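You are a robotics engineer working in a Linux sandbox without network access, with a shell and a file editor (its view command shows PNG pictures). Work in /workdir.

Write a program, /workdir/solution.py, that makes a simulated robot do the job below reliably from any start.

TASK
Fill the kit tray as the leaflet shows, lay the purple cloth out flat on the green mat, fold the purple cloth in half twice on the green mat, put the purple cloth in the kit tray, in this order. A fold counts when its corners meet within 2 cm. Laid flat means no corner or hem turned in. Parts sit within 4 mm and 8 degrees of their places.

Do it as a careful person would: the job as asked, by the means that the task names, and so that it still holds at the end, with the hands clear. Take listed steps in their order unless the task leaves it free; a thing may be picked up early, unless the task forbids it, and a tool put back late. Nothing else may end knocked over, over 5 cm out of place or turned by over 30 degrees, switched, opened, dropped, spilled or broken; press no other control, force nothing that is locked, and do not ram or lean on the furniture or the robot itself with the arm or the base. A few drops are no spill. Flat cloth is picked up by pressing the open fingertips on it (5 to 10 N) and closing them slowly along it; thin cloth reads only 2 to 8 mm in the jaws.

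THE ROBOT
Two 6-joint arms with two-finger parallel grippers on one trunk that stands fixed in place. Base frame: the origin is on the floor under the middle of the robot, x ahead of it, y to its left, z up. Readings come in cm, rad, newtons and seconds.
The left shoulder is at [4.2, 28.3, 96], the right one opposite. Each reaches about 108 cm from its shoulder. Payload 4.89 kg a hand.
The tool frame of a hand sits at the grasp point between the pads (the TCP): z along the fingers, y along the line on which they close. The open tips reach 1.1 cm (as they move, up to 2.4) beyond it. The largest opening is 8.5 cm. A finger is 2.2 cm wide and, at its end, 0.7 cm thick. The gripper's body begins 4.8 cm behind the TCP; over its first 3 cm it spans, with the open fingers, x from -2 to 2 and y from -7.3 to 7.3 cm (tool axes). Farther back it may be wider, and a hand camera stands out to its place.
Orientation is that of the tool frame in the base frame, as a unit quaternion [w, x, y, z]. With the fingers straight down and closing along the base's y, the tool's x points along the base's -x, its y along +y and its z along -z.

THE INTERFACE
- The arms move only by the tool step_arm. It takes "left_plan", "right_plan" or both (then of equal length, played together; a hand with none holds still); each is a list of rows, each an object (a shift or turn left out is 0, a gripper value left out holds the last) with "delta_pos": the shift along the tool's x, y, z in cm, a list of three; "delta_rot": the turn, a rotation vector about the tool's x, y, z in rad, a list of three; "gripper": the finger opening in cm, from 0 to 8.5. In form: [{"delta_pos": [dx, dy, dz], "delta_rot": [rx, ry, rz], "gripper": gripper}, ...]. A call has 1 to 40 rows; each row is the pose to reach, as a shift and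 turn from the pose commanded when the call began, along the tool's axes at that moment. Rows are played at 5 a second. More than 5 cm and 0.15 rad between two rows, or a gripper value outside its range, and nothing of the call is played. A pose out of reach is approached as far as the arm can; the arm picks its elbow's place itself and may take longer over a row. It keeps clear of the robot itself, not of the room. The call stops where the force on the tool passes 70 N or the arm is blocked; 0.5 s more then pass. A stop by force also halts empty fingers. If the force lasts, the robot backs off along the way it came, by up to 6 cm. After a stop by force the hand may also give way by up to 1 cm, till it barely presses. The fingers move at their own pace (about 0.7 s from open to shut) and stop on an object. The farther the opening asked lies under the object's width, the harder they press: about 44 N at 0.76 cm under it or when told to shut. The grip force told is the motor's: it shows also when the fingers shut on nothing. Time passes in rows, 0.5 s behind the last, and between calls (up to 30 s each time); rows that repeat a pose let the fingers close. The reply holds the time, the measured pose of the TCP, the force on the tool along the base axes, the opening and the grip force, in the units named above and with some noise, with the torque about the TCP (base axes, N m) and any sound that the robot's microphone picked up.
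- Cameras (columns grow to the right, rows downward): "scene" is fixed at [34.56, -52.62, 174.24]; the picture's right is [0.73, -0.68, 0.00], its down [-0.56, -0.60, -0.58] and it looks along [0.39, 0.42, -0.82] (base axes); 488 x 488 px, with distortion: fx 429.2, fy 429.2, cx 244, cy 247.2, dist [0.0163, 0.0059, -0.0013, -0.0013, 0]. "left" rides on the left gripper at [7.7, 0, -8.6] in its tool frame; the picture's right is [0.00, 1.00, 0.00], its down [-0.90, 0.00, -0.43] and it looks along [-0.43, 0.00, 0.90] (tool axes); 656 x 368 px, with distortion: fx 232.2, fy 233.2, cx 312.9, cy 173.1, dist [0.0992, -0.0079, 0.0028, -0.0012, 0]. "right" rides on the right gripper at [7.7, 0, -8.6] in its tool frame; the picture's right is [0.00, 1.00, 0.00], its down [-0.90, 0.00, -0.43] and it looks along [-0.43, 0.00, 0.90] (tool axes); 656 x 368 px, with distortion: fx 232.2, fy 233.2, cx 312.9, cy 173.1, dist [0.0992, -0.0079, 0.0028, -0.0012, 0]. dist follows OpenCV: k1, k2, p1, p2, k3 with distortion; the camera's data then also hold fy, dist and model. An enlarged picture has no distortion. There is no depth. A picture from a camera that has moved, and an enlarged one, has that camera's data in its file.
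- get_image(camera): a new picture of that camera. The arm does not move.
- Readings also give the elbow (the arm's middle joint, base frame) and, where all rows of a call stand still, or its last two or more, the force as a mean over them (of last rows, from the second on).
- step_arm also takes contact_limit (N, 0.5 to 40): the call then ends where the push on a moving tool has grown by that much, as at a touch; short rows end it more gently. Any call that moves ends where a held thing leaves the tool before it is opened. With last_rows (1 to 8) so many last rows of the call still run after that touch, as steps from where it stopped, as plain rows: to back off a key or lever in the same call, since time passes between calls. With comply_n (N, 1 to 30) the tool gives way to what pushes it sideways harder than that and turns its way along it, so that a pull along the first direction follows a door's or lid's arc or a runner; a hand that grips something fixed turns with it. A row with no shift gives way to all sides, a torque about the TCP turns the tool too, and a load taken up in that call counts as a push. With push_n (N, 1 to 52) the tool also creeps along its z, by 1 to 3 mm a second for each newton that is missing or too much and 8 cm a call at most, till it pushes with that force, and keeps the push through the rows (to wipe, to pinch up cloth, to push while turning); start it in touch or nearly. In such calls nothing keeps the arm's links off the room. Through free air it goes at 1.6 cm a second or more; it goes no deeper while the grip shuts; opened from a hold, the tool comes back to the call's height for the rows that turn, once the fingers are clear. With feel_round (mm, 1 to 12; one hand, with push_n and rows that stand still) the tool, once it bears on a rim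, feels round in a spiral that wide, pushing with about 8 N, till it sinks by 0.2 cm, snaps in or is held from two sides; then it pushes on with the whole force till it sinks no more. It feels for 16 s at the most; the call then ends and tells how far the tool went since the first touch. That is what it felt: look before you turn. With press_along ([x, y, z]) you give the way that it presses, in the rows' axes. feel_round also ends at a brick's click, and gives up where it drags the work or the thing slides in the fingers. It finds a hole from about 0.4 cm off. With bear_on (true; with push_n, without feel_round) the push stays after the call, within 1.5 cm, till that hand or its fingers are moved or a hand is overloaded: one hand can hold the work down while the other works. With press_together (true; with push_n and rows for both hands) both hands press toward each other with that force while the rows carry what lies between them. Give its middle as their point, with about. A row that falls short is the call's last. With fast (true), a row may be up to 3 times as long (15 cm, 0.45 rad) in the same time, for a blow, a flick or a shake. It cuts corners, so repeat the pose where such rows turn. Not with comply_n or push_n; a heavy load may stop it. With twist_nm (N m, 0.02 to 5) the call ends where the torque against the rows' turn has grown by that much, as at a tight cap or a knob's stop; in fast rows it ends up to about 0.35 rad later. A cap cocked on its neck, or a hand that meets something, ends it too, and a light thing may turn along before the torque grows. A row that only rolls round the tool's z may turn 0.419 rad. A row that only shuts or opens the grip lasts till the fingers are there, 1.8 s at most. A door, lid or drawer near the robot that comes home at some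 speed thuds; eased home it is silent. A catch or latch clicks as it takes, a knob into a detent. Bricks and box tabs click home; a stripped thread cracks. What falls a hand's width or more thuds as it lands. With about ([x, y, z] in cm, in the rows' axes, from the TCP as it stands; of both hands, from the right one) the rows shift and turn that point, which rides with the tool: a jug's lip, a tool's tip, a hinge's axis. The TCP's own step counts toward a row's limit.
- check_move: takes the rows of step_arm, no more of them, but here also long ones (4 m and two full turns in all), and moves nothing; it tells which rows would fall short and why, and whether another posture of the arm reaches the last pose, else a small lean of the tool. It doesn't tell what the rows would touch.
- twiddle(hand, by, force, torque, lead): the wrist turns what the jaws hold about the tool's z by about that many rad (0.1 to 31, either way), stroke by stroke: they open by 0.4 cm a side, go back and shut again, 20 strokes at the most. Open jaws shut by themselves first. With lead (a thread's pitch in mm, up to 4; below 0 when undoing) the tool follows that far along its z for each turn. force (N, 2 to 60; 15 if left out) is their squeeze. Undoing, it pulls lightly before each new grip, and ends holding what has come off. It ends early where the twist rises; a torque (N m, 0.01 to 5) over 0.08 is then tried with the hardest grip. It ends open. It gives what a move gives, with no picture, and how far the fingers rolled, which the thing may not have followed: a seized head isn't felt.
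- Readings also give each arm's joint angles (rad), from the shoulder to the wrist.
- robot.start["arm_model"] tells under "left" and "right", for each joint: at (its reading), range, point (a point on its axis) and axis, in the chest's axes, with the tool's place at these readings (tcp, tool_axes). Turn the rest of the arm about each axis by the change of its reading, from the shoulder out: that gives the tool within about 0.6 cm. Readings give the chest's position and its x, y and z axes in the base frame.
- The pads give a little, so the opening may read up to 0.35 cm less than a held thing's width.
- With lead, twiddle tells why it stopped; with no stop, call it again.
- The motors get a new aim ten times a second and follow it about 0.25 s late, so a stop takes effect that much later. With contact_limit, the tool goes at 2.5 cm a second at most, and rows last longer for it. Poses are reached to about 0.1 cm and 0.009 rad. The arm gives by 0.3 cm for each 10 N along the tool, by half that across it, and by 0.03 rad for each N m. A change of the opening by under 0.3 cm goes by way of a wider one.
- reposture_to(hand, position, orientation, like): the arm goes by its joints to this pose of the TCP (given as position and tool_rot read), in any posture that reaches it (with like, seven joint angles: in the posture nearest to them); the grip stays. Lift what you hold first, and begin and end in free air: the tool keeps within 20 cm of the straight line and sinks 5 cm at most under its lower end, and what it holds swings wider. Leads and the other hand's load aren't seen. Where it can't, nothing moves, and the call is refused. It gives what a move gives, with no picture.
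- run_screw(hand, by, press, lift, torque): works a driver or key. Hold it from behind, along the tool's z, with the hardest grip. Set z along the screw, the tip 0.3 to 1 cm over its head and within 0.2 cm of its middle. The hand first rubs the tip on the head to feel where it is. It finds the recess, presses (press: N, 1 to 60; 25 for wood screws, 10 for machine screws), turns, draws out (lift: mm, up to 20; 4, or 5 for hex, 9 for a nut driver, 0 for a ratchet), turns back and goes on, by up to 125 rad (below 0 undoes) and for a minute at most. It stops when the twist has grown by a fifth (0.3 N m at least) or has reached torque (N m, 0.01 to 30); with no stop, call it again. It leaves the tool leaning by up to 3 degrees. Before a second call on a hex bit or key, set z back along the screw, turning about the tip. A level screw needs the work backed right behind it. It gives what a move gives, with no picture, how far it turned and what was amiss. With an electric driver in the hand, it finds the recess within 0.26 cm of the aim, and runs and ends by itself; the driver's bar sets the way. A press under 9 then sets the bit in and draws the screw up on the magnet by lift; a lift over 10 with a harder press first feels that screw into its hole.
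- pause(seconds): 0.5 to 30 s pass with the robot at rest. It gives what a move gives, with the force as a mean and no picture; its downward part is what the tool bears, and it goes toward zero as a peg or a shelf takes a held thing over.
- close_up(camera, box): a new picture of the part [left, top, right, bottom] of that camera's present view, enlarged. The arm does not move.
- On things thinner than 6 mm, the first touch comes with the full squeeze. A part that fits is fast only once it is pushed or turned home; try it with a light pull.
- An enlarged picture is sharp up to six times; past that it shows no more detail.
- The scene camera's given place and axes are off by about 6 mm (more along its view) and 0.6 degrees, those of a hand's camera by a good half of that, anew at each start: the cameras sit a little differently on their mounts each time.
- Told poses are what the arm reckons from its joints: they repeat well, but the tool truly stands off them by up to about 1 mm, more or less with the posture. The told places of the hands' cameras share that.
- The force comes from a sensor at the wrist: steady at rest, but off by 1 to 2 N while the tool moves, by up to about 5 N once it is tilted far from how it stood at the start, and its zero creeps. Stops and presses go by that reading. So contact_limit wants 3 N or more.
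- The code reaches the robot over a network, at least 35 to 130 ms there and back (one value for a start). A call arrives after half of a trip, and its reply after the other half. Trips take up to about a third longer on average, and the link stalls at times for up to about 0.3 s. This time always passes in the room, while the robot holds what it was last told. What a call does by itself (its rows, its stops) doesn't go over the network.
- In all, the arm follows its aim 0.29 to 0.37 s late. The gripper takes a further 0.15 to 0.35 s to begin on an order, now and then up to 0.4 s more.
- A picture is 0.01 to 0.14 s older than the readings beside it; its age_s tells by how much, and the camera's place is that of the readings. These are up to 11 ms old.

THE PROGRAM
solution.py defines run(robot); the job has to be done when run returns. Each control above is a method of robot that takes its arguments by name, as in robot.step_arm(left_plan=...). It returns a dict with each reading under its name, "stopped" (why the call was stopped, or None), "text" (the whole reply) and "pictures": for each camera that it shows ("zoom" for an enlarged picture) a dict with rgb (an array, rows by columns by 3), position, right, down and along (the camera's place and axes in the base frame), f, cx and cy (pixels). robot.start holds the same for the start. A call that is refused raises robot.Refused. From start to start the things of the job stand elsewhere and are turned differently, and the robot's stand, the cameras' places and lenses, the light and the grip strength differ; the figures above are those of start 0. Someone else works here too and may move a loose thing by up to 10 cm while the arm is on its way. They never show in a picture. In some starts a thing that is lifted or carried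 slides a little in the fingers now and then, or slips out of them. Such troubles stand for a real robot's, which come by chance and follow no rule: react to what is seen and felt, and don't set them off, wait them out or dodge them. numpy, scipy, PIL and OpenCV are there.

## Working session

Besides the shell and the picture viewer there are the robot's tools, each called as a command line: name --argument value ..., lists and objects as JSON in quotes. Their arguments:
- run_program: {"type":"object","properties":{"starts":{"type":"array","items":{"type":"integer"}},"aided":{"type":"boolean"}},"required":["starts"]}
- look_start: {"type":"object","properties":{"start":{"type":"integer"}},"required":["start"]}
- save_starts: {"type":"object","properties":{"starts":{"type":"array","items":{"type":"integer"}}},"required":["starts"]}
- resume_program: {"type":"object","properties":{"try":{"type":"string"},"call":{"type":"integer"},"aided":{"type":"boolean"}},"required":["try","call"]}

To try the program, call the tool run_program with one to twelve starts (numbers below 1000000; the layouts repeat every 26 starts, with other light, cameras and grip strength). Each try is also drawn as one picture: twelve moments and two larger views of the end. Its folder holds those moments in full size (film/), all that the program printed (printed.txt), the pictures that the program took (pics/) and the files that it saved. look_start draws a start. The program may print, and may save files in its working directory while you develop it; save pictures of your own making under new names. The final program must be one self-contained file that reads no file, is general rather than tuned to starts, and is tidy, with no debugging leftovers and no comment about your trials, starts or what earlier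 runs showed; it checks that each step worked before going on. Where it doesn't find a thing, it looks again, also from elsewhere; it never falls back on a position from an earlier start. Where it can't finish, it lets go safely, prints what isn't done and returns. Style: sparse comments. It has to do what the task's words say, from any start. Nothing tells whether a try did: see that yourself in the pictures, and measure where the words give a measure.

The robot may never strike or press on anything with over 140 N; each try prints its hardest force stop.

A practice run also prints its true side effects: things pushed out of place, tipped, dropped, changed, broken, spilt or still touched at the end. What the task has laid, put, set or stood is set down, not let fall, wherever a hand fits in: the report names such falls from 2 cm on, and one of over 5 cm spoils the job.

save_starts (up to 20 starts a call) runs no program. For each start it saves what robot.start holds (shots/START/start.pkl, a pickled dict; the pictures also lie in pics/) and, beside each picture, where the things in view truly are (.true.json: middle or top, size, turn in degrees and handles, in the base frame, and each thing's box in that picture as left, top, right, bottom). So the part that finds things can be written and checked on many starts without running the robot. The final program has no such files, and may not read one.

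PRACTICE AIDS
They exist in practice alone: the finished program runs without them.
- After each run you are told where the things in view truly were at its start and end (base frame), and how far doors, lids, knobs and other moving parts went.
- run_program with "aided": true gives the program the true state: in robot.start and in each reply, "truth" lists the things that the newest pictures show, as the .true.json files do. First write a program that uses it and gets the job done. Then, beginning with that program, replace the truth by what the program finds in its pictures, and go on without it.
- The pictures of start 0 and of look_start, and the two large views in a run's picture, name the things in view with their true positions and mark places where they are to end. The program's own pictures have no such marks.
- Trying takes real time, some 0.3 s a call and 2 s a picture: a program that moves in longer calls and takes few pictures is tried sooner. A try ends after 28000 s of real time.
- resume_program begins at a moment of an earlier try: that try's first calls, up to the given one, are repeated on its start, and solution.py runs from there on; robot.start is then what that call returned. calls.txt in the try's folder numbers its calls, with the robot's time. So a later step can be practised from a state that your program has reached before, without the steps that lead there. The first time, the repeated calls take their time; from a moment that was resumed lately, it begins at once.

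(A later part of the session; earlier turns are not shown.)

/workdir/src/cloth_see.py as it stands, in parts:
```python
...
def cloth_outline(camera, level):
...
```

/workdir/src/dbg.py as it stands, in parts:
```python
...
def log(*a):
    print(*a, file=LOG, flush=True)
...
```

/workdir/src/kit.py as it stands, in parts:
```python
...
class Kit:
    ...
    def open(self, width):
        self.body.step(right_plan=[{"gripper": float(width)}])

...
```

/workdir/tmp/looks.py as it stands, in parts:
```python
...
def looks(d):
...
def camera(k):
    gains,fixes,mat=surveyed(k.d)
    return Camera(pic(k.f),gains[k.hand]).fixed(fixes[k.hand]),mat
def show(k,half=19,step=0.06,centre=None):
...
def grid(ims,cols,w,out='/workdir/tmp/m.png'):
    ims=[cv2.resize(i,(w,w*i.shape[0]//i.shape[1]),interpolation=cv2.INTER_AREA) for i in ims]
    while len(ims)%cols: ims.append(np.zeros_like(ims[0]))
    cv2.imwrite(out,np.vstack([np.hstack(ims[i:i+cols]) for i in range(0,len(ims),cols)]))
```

```bash
cd /workdir && cat > tmp/seq.py <<'EOF'
import sys,re,glob
for d in sorted(glob.glob('/workdir/runs/%s_start*'%sys.argv[1]),key=lambda d:int(d.split('start')[1])):
    out=[]
    for l in open(d+'/log.txt'):
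        m=re.match(r'\[ *\d+\| *(\d+)\] (look|in tray) (\[\[.*?\]\]) (\S+) (\S+) area (\d+) off (\S+)',l)
        if m: out.append(('T' if m[2]!='look' else '')+m[4][1:] if m[4][0]=='0' else m[4])
        elif ' laid double' in l: out.append('FOLD')
        elif '] laid' in l: out.append({'1':'+','-1':'-'}[l.split('laid ')[1].split()[0]]+('W' if 'True' in l else 'n'))
        elif '] slid' in l: out.append('s')
        elif l.startswith('   rub'): out[-1]=re.findall(r"'(\w+)'",l)[-1].upper()
        elif '] set down [' in l and "'" in l.split('set down')[1][:20] or 'set down []' in l: out.append('SLIP')
        elif '] stowed' in l: out.append('STOW')
        elif '] barred' in l: out.append('barred')
        elif '] drawn' in l: out.append('1')
        elif l.startswith('   op '): out.append(l.split()[1])
    print(d.split('_')[-1],' '.join(out),'|',l[:13])
EOF
python3 tmp/seq.py 038
```

```text
start1 .24 SLIP .33 .68 -W .58 +n .91 NEAR .86 s .97 CORNER .99 CORNER .99 s 1.0 FOLD .51 FOLD .32 .24 -n .21 .27 +n .38 -W .77 +W .65 s .94 NEAR .86 s .96 CORNER .97 FOLD .51 FOLD .38 | [ 2678|  974]
start2 .28 .32 -n .25 .3 +W .31 -n .29 +n .5 -n .46 +n .75 -W .68 +W | [ 2501|  721]
start3 .22 .41 -n .36 +W .46 s .47 .47 -n .5 .47 +n .89 NEAR .83 s .98 CORNER .98 CORNER 1.0 CORNER .99 SLIP .53 .39 -n .36 +n .59 -n | [ 2561|  908]
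start4 .33 .39 +n .44 .32 +n .37 -n .47 +n .73 -W .91 NEAR .86 s .96 CORNER .98 CORNER 1.0 CORNER .98 +W .65 s .93 NEAR .88 s .99 CORNER 1.0 CORNER .99 s .98 CORNER .99 SLIP .18 .18 | [ 2598|  918]
start8 .25 SLIP .32 .49 -n .44 +n .81 NEAR .75 s .85 LEFT .85 BACK CORNER CORNER CORNER .85 +W .67 s .84 NEAR .73 s .85 NEAR .73 s CORNER CORNER CORNER .84 .79 NEAR .69 s .83 NEAR .74 s .84 LEFT .85 BACK .82 CORNER CORNER CORNER .86 -W .91 s .93 NEAR .87 s CORNER CORNER CORNER .98 +W | [ 2580| 1019]
start9 .25 .33 -n .32 +W .54 s .62 -W .88 NEAR .78 +n .78 -W .84 NEAR .8 BACK .95 CORNER .99 s .96 LEFT .98 BACK .96 FOLD .49 FOLD .26 STOW T.28 | [ 2161|  832]
start12 .26 .36 -n .3 .4 -W .77 +W .63 s .93 NEAR .87 s .97 CORNER CORNER CORNER 1.0 SLIP .47 .41 +n .33 -n .24 .35 +n .74 -W .78 +n .91 NEAR .83 s .97 CORNER CORNER CORNER .98 SLIP | [ 2565|  914]
start15 .26 .49 +W .59 s .84 NEAR .78 s .86 LEFT .98 BACK .97 CORNER 1.0 FOLD .52 FOLD .33 .42 +W .55 s .57 -n .5 +W .61 s .86 NEAR .81 s .87 NEAR .82 s .87 LEFT .93 BACK .89 CORNER .91 CORNER .91 CORNER .91 -W .83 NEAR .78 +n .76 -W .87 NEAR |    rub ['near
start18 .24 .48 -n .54 +W .7 s .98 FOLD .5 FOLD .27 STOW T.26 | [ 1634|  615]
start21 .29 .39 +n .67 +W .72 s .98 NEAR .89 s 1.0 FOLD .49 FOLD .27 STOW T.27 | [ 1525|  549]
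start24 .24 .31 -n .27 +W .48 s .54 -n .55 +W .67 s .97 NEAR .86 s .98 CORNER 1.0 FOLD .47 .33 -W .45 +n .97 NEAR .88 s .99 FOLD .48 FOLD .26 STOW T.25 | [ 2748|  982]
start25 .34 .37 SLIP .31 .39 -n .21 +W .24 -n .29 .36 +W .63 s .63 -n .53 +W .67 s .97 NEAR .87 s .98 CORNER CORNER CORNER 1.0 SLIP | [ 2470|  805]
```

```bash
cd /workdir && for s in 1 3 4 8 12 25; do echo == $s; grep -B5 -A1 -E "\] set down \[('|\])" runs/038_start$s/log.txt | grep -v -E "pair|rub" | sed -E 's/ F\[[^]]*\]//g; s/ sides.*//' | cut -c1-250; done
```

```text
== 1
[  441|  279] locate tray at [80.14, -49.28, 73.94] yaw 102.8 tilt 0.0 support 0.94 | err [0.04, 0.02, -0.06] true tilt 0 yaw err -0.2 
[  447|  283] look [[74.2, 27.6, 74.7], [78.9, 19.8, 74.1], [74.9, 18.1, 74.6], [88.0, 29.6, 74.1]] 0.24 79.8 area 203 off 3.88
   torque [([-0.079, 0.091, -0.01], [0.4, 1.3, -7.3])]
[  488|  297] pinched [[65.0, 0.0]]  | l p[86.6, 27.0, 78.3] o0.11 g22.4
[  518|  304] carry | STOP row 31 (left hand): the held thing left the tool | l p[78.6, 3.4, 94.4] o0.0 g12.5 | r p[56.0, -37.9, 104.0] o8.51 g0.1
[  518|  304] set down [] | STOP row 31 (left hand): the held thing left the tool | l p[78.6, 3.4, 94.4] o0.0 g12.5 | r p[56.0, -37.9, 104.0] o8.51 g0.1
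[  534|  314] look [[81.2, -4.8, 74.5], [77.5, -19.8, 74.9], [84.3, -10.0, 74.3], [76.8, 10.5, 74.4]] 0.33 79.6 area 287 off 2.82
== 3
   torque [([-0.002, -0.071, 0.01], [2.0, -0.8, -5.0])]
[ 1948|  736] pinched [[-47.0, 0.0]]  | l p[75.0, 6.5, 78.5] o0.11 g12.1
[ 1968|  741] carry | STOP row 5 (right hand): touch | l p[71.7, 14.5, 108.5] o0.11 g12.3 | r p[71.6, -11.3, 108.5] o0.25 g25.7
[ 1968|  741] taut 25.0 [[70.1, -14.2, 106.0], [70.6, 13.8, 101.5], [73.1, 15.9, 80.9], [71.6, -10.9, 82.2]] | STOP row 5 (right hand): touch
[ 1973|  742] carry | STOP row 2 (left hand): the held thing left the tool | l p[71.6, 14.5, 108.9] o0.0 g4.7 | r p[71.6, -11.4, 108.8] o0.25 g25.2
[ 1973|  742] set down ['right'] | STOP row 2 (left hand): the held thing left the tool | l p[71.6, 14.5, 108.9] o0.0 g4.7 | r p[71.6, -11.4, 108.8] o0.25 g25.2
[ 2024|  761] look [[77.1, -22.4, 75.2], [78.5, 4.4, 74.6], [84.2, 16.1, 75.0], [80.5, 5.8, 74.3]] 0.53 77.0 area 460 off 4.16
== 4
   torque [([-0.098, 0.128, 0.015], [-0.6, -0.3, -5.2]), ([-0.094, -0.081, 0.019], [-1.8, -0.9, -7.7])]
[ 2110|  787] pinched [[-45.0, 14.0], [-125.0, 0.0]]  | l p[91.2, -3.9, 78.5] o0.32 g5.6 | r p[65.6, -2.7, 78.5] o0.24 g21.2
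[ 2142|  794] carry | STOP row 4 (right hand): touch | l p[71.4, 19.7, 108.5] o0.08 g0.8 | r p[71.4, -6.9, 108.5] o0.24 g21.2
[ 2142|  794] set down ['right'] | STOP row 4 (right hand): touch | l p[71.4, 19.7, 108.5] o0.08 g0.8 | r p[71.4, -6.9, 108.5] o0.24 g21.2
[ 2221|  818] look [[72.2, -5.8, 88.7], [63.1, -14.2, 78.2], [65.4, -6.1, 90.0], [68.7, -8.7, 113.5]] 0.18 115.3 area 568 off 3.84
== 8
[  414|  247] locate tray at [85.0, -49.25, 73.98] yaw 104.2 tilt 0.0 support 0.89 | err [-0.0, 0.15, -0.02] true tilt 0 yaw err 0.2 
[  422|  252] look [[79.9, 28.3, 74.5], [84.4, 20.1, 74.1], [81.9, 18.2, 78.8], [92.7, 29.0, 74.1]] 0.25 80.7 area 226 off 1.96
   torque [([-0.201, 0.02, 0.02], [0.1, 0.2, -6.2])]
[  465|  267] pinched [[76.0, 0.0]]  | l p[92.0, 26.3, 78.2] o0.12 g29.8
[  495|  273] carry | STOP row 29 (left hand): the held thing left the tool | l p[83.4, -1.8, 101.0] o0.0 g24.1 | r p[55.9, -38.0, 104.1] o8.48 g0.1
[  495|  273] set down [] | STOP row 29 (left hand): the held thing left the tool | l p[83.4, -1.8, 101.0] o0.0 g24.1 | r p[55.9, -38.0, 104.1] o8.48 g0.1
[  511|  284] look [[83.1, -4.7, 74.3], [79.4, -19.0, 75.2], [93.1, -3.9, 75.3], [89.8, 4.3, 74.3]] 0.32 80.2 area 269 off 2.29
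== 12
   torque [([0.083, 0.046, 0.01], [1.7, -0.6, -8.1]), ([0.087, -0.097, -0.0], [1.3, 0.6, -5.3])]
[ 1321|  537] pinched [[-43.0, 0.0], [46.0, 0.0]]  | l p[74.5, 21.3, 78.5] o0.12 g33.4 | r p[75.6, -3.9, 78.3] o0.24 g26.5
[ 1340|  541] carry | STOP row 4 (left hand): touch | l p[76.6, 24.4, 108.4] o0.12 g33.2 | r p[76.6, -1.2, 108.3] o0.24 g26.1
[ 1340|  541] taut 24.8 [[74.0, -3.1, 106.6], [80.8, -2.6, 83.0], [72.6, 23.6, 79.3], [74.1, 25.4, 105.8]] | STOP row 4 (left hand): touch
[ 1363|  547] set down ['right']  | l p[70.9, 24.1, 79.4] o0.04 g32.6 | r p[70.8, -1.0, 79.4] o0.24 g26.3
[ 1424|  567] look [[82.4, -11.9, 75.0], [84.2, 9.6, 74.3], [97.6, 26.6, 74.3], [82.2, 11.0, 75.1]] 0.47 77.4 area 403 off 3.02
--
   torque [([-0.022, 0.02, 0.02], [1.4, -1.1, -6.9]), ([0.03, -0.118, -0.02], [2.0, 1.4, -6.9])]
[ 2522|  904] pinched [[-43.0, 0.0], [49.0, 0.0]]  | l p[73.3, 21.2, 78.4] o0.2 g32.8 | r p[74.7, -4.2, 78.3] o0.2 g31.1
[ 2542|  908] carry | STOP row 3 (left hand): touch | l p[76.5, 24.5, 108.4] o0.16 g33.3 | r p[76.5, -1.2, 108.3] o0.2 g31.0
[ 2542|  908] taut 25.0 [[76.9, 24.6, 79.3], [75.8, -0.3, 82.2], [74.8, -2.9, 107.3], [74.0, 25.6, 105.8]] | STOP row 3 (left hand): touch
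[ 2565|  914] set down ['right']  | l p[70.9, 24.1, 79.4] o0.08 g32.9 | r p[70.9, -1.1, 79.5] o0.2 g31.5
== 25
   torque [([0.051, 0.031, -0.03], [-1.6, 0.4, -6.3]), ([-0.088, -0.006, 0.018], [-0.4, -0.1, -4.4])]
[  673|  340] pinched [[-59.0, 0.0], [4.0, 12.0]]  | l p[82.2, 39.8, 78.4] o0.44 g4.5 | r p[82.2, 15.4, 78.6] o0.36 g32.6
[  701|  344] carry | STOP row 3 (left hand): touch | l p[76.7, 23.8, 108.7] o0.31 g0.0 | r p[76.6, -0.9, 108.8] o0.36 g32.7
[  701|  344] taut 23.8 [[75.7, -12.7, 105.6], [75.5, -1.0, 106.6], [70.7, -8.8, 82.4], [72.3, -17.4, 81.0]] | STOP row 3 (left hand): touch
[  743|  351] set down ['right']  | l p[70.9, 23.4, 79.8] o0.0 g26.7 | r p[70.8, -0.3, 79.7] o0.36 g32.8
[  823|  371] look [[84.6, -8.1, 74.1], [83.1, -11.8, 74.1], [76.6, 14.5, 75.2], [81.4, 15.9, 76.0]] 0.31 79.1 area 268 off 2.09
--
   torque [([-0.023, 0.12, -0.01], [0.3, -0.6, -6.2]), ([0.174, -0.071, -0.041], [1.6, 1.6, -5.8])]
[ 2450|  801] pinched [[-44.0, 0.0], [43.0, 0.0]]  | l p[74.9, 22.0, 78.6] o0.13 g33.0 | r p[74.7, -3.0, 78.4] o0.23 g28.5
[ 2470|  805] carry | STOP row 4 (left hand): touch | l p[76.7, 24.2, 108.7] o0.08 g32.5 | r p[76.6, -1.3, 108.8] o0.23 g29.4
[ 2470|  805] set down ['right'] | STOP row 4 (left hand): touch | l p[76.7, 24.2, 108.7] o0.08 g32.5 | r p[76.6, -1.3, 108.8] o0.23 g29.4
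```

```bash
cd /workdir/tmp && cat > t22.py <<'EOF'
from looks import *
ims=[]
for s in (1,9,15,18,21,24):
    ks=looks(f'/workdir/runs/038_start{s}')
    for i,k in enumerate(ks):
        if k.prev=='laid double' and ks[i-1].prev!='laid double' or (k.prev=='laid double' and ks[i-2].prev!='laid double' and ks[i-1].open>0.485) or 'in tray' in k.line:
            c,mat=camera(k); o=cloth_outline(c,74.3)
            ims.append(show(k,17,0.06,o.centre) if k.open>0.45 else show(k,13,0.046,o.centre))
print(len(ims))
grid(ims,5,400)
EOF
python3 t22.py
```

```text
18
```

View /workdir/tmp/m.png

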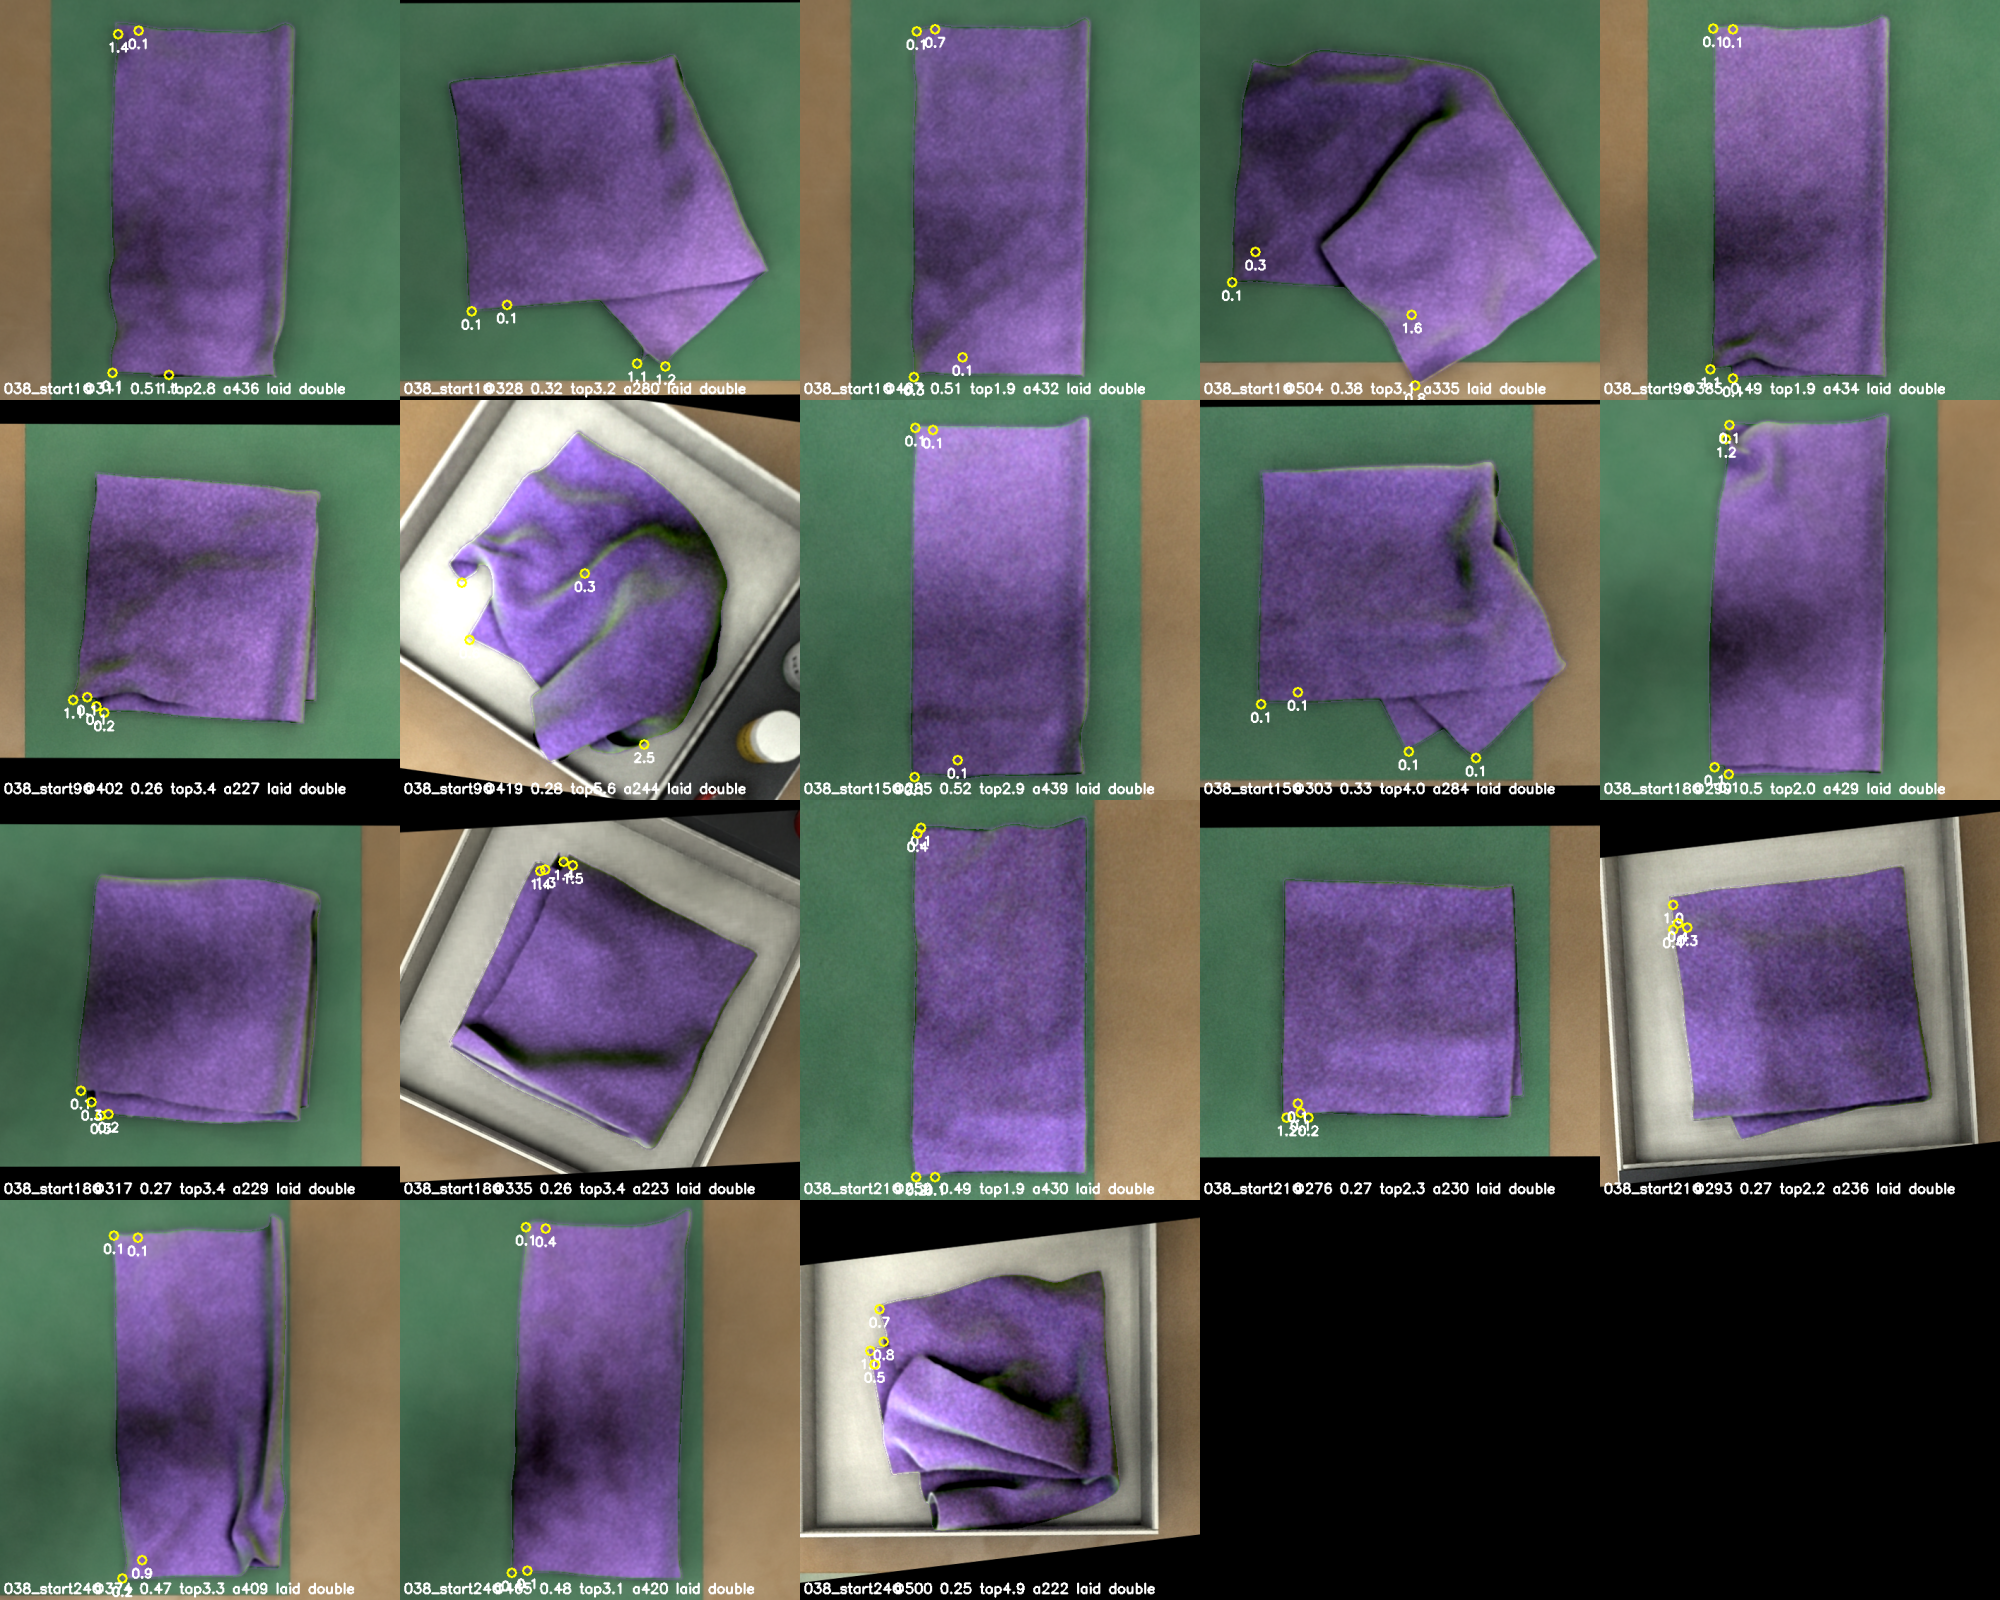

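```bash
cd /workdir; ls; ls src tmp; cat tmp/build.sh; wc -l src/*.py; cat src/base.py
```

```text
__pycache__
pics
runs
shots
solution.py
src
start0
tmp
src:
base.py
cloth_act.py
cloth_see.py
dbg.py
find.py
fold.py
kit.py
old
see.py
t_cloth.py
t_explore.py
t_kit.py
t_leaf.py
t_side.py
t_slide.py
t_unfold.py

tmp:
a.png
build.sh
fix.pkl
load.py
log.txt
looks.py
m.png
m0.png
m1.png
m2.png
mm.py
mont.py
ortho.py
plan.py
replay.py
seq.py
sheet.py
t1.py
t10.py
t11.py
t12.py
t13.py
t14.py
t15.py
t16.py
t17.py
t18.py
t19.py
t2.py
t20.py
t21.py
t22.py
t3.py
t4.py
t5.py
t6.py
t7.py
t8.py
t9.py
var
#!/bin/bash
cd /workdir/src; cat base.py dbg.py see.py find.py kit.py cloth_see.py cloth_act.py $(ls fold.py 2>/dev/null) $1 > ../solution.py; python3 -m py_compile ../solution.py
   284 src/base.py
   432 src/cloth_act.py
   101 src/cloth_see.py
    69 src/dbg.py
   156 src/find.py
   144 src/fold.py
   490 src/kit.py
   222 src/see.py
    20 src/t_cloth.py
    33 src/t_explore.py
    16 src/t_kit.py
    12 src/t_leaf.py
    20 src/t_side.py
    15 src/t_slide.py
    10 src/t_unfold.py
  2024 total
from copy import copy
from types import SimpleNamespace

import numpy as np
import cv2
from scipy.ndimage import gaussian_filter1d, minimum_filter1d
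from scipy.optimize import least_squares
from scipy.spatial.transform import Rotation

HANDS = ("left", "right")
TIP = 2.35
UP = np.array([0.0, 0.0, 1.0])
REST = {"left": np.array([56.0, 42.0, 104.0]), "right": np.array([56.0, -38.0, 104.0])}
OUTWARD = {"left": 1.0, "right": -1.0}
ARM_RADIUS = 4.5
HAND_SHAPE = np.array([[0, y, z, radius] for y, z, radius in ((1.8, 1.2, 1.3), (2.5, -1.5, 1.5), (3.5, -4.5, 2.2), (3.0, -7.5, 2.5)) for y in (y, -y)]
                      + [[0, 0, -11, 4.0], [7.9, 0, -9.5, 2.2], [5.5, 0, -13, 1.5], [-4.5, 0, -15, 2.3]])


def unit(v):
    v = np.asarray(v, float)
    return v / max(np.linalg.norm(v), 1e-9)


def turn(vector):
    return cv2.Rodrigues(np.asarray(vector, float))[0]


def turn_vector(matrix):
    return Rotation.from_matrix(matrix).as_rotvec()


def heading(angle):
    return np.array([np.cos(angle), np.sin(angle), 0.0])


def angle_of(vector):
    return np.arctan2(vector[1], vector[0])


def wrap(angle, period=2 * np.pi):
    return (angle + period / 2) % period - period / 2


def at(xy, z):
    return np.array([xy[0], xy[1], z], float)


def down_pose(yaw=0.0, lean=0.0, toward=None):
    """Fingers down, the camera behind them as seen along yaw; the tips lean toward a heading."""
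    toward = yaw if toward is None else toward
    return turn(-lean * heading(toward + np.pi / 2)) @ turn(yaw * UP) @ np.diag([-1.0, 1.0, -1.0])


def pose_angles(rot):
    """The yaw and the lean (a level rotation vector) of a tool orientation."""
    axis = np.cross(-UP, rot[:, 2])
    lean = unit(axis) * np.arctan2(np.linalg.norm(axis), -rot[2, 2])
    ahead = -(turn(-lean) @ rot)[:, 0]
    return np.arctan2(ahead[1], ahead[0]), lean


def blend(start, end):
    """Orientations between two, by the way that never winds the wrist through its back."""
    (yaw0, lean0), (yaw1, lean1) = pose_angles(start), pose_angles(end)
    size = abs(yaw1 - yaw0) + np.linalg.norm(lean1 - lean0)
    return size, lambda t: turn(lean0 + t * (lean1 - lean0)) @ down_pose(yaw0 + t * (yaw1 - yaw0))


def tip_offset(rot):
    """From the TCP to where the shut fingertips meet a level surface."""
    return rot @ np.array([-0.9 * np.tanh(rot[2, 0] / 0.12), -0.5 * np.tanh(rot[2, 1] / 0.12), TIP])


class Slipped(Exception):
    """What a hand carried has left it, or the hand was stopped on its way."""


class Stuck(Exception):
    """A step of the job cannot be done."""


class Camera:
    def __init__(self, picture, gains=1.0):
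        self.rgb = (picture["rgb"] * gains).astype(np.float32)
        self.position = np.array(picture["position"], float)
        self.axes = np.column_stack([picture["right"], picture["down"], picture["along"]]).astype(float)
        self.matrix = np.array([[picture["f"], 0, picture["cx"]], [0, picture.get("fy", picture["f"]), picture["cy"]], [0, 0, 1.0]])
        self.dist = np.array(picture.get("dist", np.zeros(5)), float)
        self.image = cv2.GaussianBlur(self.rgb, (0, 0), 0.8)

    def fixed(self, fix):
        """The same picture from a camera shifted and turned along its own axes."""
        camera = copy(self)
        camera.position, camera.axes = self.position + self.axes @ fix[:3], self.axes @ turn(fix[3:])
        return camera

    def project(self, points):
        local = (np.asarray(points, float) - self.position) @ self.axes
        depth = np.maximum(local[..., 2], 1e-3)
        x, y = local[..., 0] / depth, local[..., 1] / depth
        if self.dist.any():
            k1, k2, p1, p2, k3 = self.dist
            r2 = np.minimum(x * x + y * y, 4.0)
            gain = 1 + r2 * (k1 + r2 * (k2 + r2 * k3))
            x, y = x * gain + 2 * p1 * x * y + p2 * (r2 + 2 * x * x), y * gain + p1 * (r2 + 2 * y * y) + 2 * p2 * x * y
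        return np.stack([x * self.matrix[0, 0] + self.matrix[0, 2], y * self.matrix[1, 1] + self.matrix[1, 2]], -1)

    def rays(self, pixels):
        pixels = np.asarray(pixels, float)
        flat = cv2.undistortPoints(pixels.reshape(-1, 1, 2), self.matrix, self.dist).reshape(-1, 2)
        rays = np.column_stack([flat, np.ones(len(flat))]) @ self.axes.T
        return (rays / np.linalg.norm(rays, axis=1, keepdims=True)).reshape(pixels.shape[:-1] + (3,))

    def on_level(self, pixels, z):
        rays = self.rays(pixels)
        return self.position + rays * ((z - self.position[2]) / np.minimum(rays[..., 2:], -1e-3))


class Reach:
    """Where an arm's links lie and what it reaches with its elbow up, from the arm's model."""

    def __init__(self, model, chest):
        points = np.array(model["point"]) + chest
        across = np.array(model["axis"][1])
        flat = points - np.outer((points - points[0]) @ across, across)
        wrist = points[5] + np.dot(points[6] - points[5], model["axis"][5]) * np.array(model["axis"][5])
        self.base = points[0]
        self.offset = (wrist - self.base) @ across
        self.upper, self.fore = np.linalg.norm(flat[3] - flat[1]), np.linalg.norm(flat[4] - flat[3])
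        self.link = np.linalg.norm(wrist - points[5])
        self.hand = np.linalg.norm(np.array(model["tcp"]) + chest - wrist)

    def bearing(self, point):
        return np.arctan2(point[1] - self.base[1], point[0] - self.base[0])

    def joints(self, position, rot):
        """The arm's azimuth and its three wrist joints, from the hand inward."""
        wrist = position - self.hand * rot[:, 2]
        azimuth = self.bearing(wrist) - np.arcsin(self.offset / max(np.linalg.norm((wrist - self.base)[:2]), 20))
        across = heading(azimuth + np.pi / 2)
        middle = wrist - self.link * unit(np.cross(rot[:, 2], across))
        return azimuth, wrist, middle, middle - self.offset * across

    def allows(self, position, rot, spare=0.0):
        azimuth, _, _, inner = self.joints(position, rot)
        if abs(rot[:, 2] @ heading(azimuth + np.pi / 2)) > 0.9 or abs(wrap(pose_angles(rot)[0] - azimuth)) > 2.7:
            return False
        return np.linalg.norm(inner - self.base) < self.upper + self.fore - 0.7 - spare

    def spheres(self, position, rot):
        """Rows of x, y, z and radius that cover the hand (first) and the arm up to the elbow."""
        azimuth, wrist, middle, inner = self.joints(position, rot)
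        span = min(np.linalg.norm(inner - self.base), self.upper + self.fore - 1e-3)
        bend = np.arccos((self.upper ** 2 + span ** 2 - self.fore ** 2) / (2 * self.upper * span))
        elbow = self.base + self.upper * turn(-bend * heading(azimuth + np.pi / 2)) @ unit(inner - self.base)
        links = ((position - 14 * rot[:, 2], wrist - 3 * rot[:, 2], 4), (wrist, middle + 0.3 * (middle - wrist), 4), (middle, inner + 0.2 * (inner - middle), 5), (inner, elbow, 11))
        arm = np.vstack([np.linspace(first, last, count) for first, last, count in links])
        return np.vstack([np.column_stack([position + HAND_SHAPE[:, :3] @ rot.T, HAND_SHAPE[:, 3]]), np.column_stack([arm, np.full(len(arm), ARM_RADIUS)])])

    def leaning(self, position, yaw, toward=None, least=0.0, most=0.95, ahead=0.0, spare=0.0):
        """The most upright orientation that reaches position with the point so far ahead of the TCP."""
        toward = self.bearing(position) if toward is None else toward
        for lean in np.arange(least, most, 0.03):
            rot = down_pose(yaw, lean, toward)
            if self.allows(position - ahead * rot[:, 2], rot, spare):
                return rot
        return None

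    def nearest(self, position, rot):
        """The pose itself, or else leant about the fingertips until the arm reaches it."""
        tip, across = position + TIP * rot[:, 2], heading(self.bearing(position) + np.pi / 2)
        for lean in np.arange(0, 0.8, 0.01):
            leant = turn(-lean * across) @ rot
            if self.allows(tip - TIP * leant[:, 2], leant):
                return tip - TIP * leant[:, 2], leant
        return position, rot


def gap(first, second):
    return (np.linalg.norm(first[:, None, :3] - second[:, :3], axis=-1) - first[:, None, 3] - second[:, 3]).min()


class Body:
    def __init__(self, robot):
        self.robot = robot
        self.state = dict(robot.start)
        chest = np.array(self.state["chest position"])
        self.reach = {hand: Reach(robot.start["arm_model"][hand], chest) for hand in HANDS}
        self.last = None
        self.gains, self.fixes, self.mounts = {hand: np.ones(3) for hand in HANDS}, {hand: np.zeros(6) for hand in HANDS}, {}

    def p(self, hand):
        return np.array(self.state[hand + "_position"], float)

    def r(self, hand):
        w, x, y, z = self.state[hand + "_tool_rot"]
        return Rotation.from_quat([x, y, z, w]).as_matrix()

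    def force(self, hand):
        return np.array(self.state[hand + "_contact_force"], float)

    def opening(self, hand):
        return self.state[hand + "_opening"]

    def step(self, **arguments):
        reply = self.robot.step_arm(**arguments)
        self.state.update(reply)
        self.last = reply
        self.state["stopped"] = reply["stopped"] or next((line for line in reply["text"].splitlines() if "out of reach" in line), None)
        return self.state["stopped"]

    def even(self, paths):
        """The same paths with rows put in wherever a step is too long."""
        before = {hand: (self.p(hand), self.r(hand)) for hand in paths}
        evened = {hand: [] for hand in paths}
        for i in range(max(len(rows) for rows in paths.values())):
            ends = {hand: rows[min(i, len(rows) - 1)] for hand, rows in paths.items()}
            steps = {hand: (ends[hand][0] - before[hand][0], turn_vector(ends[hand][1] @ before[hand][1].T)) for hand in paths}
            count = 1 + int(max(max(np.linalg.norm(shift) / 4.9, np.linalg.norm(twist) / 0.145) for shift, twist in steps.values()))
            for hand, (shift, twist) in steps.items():
                evened[hand] += [(before[hand][0] + shift * k / count, turn(twist * k / count) @ before[hand][1], ends[hand][2]) for k in range(1, count + 1)]
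                before[hand] = ends[hand][:2]
        return evened

    def play(self, paths, **options):
        """paths: per hand, rows of (position, rotation, opening or None) in the base frame."""
        paths = self.even(paths)
        count = max(len(rows) for rows in paths.values())
        for first in range(0, count, 40):
            plans = {}
            for hand, rows in paths.items():
                p, r = self.p(hand), self.r(hand)
                plan = []
                for i in range(first, min(first + 40, count)):
                    position, rot, grip = rows[min(i, len(rows) - 1)]
                    row = {"delta_pos": (r.T @ (position - p)).tolist(), "delta_rot": turn_vector(r.T @ rot).tolist()}
                    if grip is not None:
                        row["gripper"] = float(grip)
                    plan.append(row)
                plans[hand + "_plan"] = plan
            stopped = self.step(**plans, **options)
            if stopped:
                return stopped
        return None

    def move(self, goals, speed=20.0, **options):
        """goals: per hand, a list of (position, rotation, opening); None keeps a value."""
        paths = {hand: [] for hand in goals}
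        now = {hand: (self.p(hand), self.r(hand)) for hand in goals}
        for leg in range(max(len(g) for g in goals.values())):
            ends, count = {}, 1
            for hand, legs in goals.items():
                position, rot, grip = legs[min(leg, len(legs) - 1)]
                position = now[hand][0] if position is None else np.asarray(position, float)
                rot = now[hand][1] if rot is None else rot
                size, between = blend(now[hand][1], rot)
                ends[hand] = position, rot, grip, between
                count = max(count, int(np.ceil(np.linalg.norm(position - now[hand][0]) * 5 / speed)), int(np.ceil(size / 0.12)))
            for hand, (position, rot, grip, between) in ends.items():
                p = now[hand][0]
                for i in range(1, count + 1):
                    paths[hand].append((*self.reach[hand].nearest(p + (position - p) * i / count, between(i / count)), grip))
                now[hand] = position, rot
        return self.play(paths, **options)

    def go(self, hand, position=None, rot=None, grip=None, **options):
        return self.move({hand: [(position, rot, grip)]}, **options)

    def picture(self, hand):
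        self.last = self.robot.get_image(camera=hand)
        camera = Camera(self.last["pictures"][hand], self.gains[hand])
        self.mounts[hand] = camera, self.p(hand), self.r(hand)
        return camera.fixed(self.fixes[hand])

    def close_up(self, hand, points, margin=10):
        """An enlarged picture of the part of the view that holds the points."""
        camera, position, rot = self.mounts[hand]
        pixels = camera.project(position + (np.asarray(points) - self.p(hand)) @ self.r(hand) @ rot.T)
        size = np.array(camera.rgb.shape[1::-1])
        low = np.clip(pixels.min(0) - margin, 0, size - 40)
        box = [*low, *np.clip(pixels.max(0) + margin, low + 40, size)]
        self.last = self.robot.close_up(camera=hand, box=[int(v) for v in box])
        return Camera(self.last["pictures"]["zoom"], self.gains[hand]).fixed(self.fixes[hand])
```

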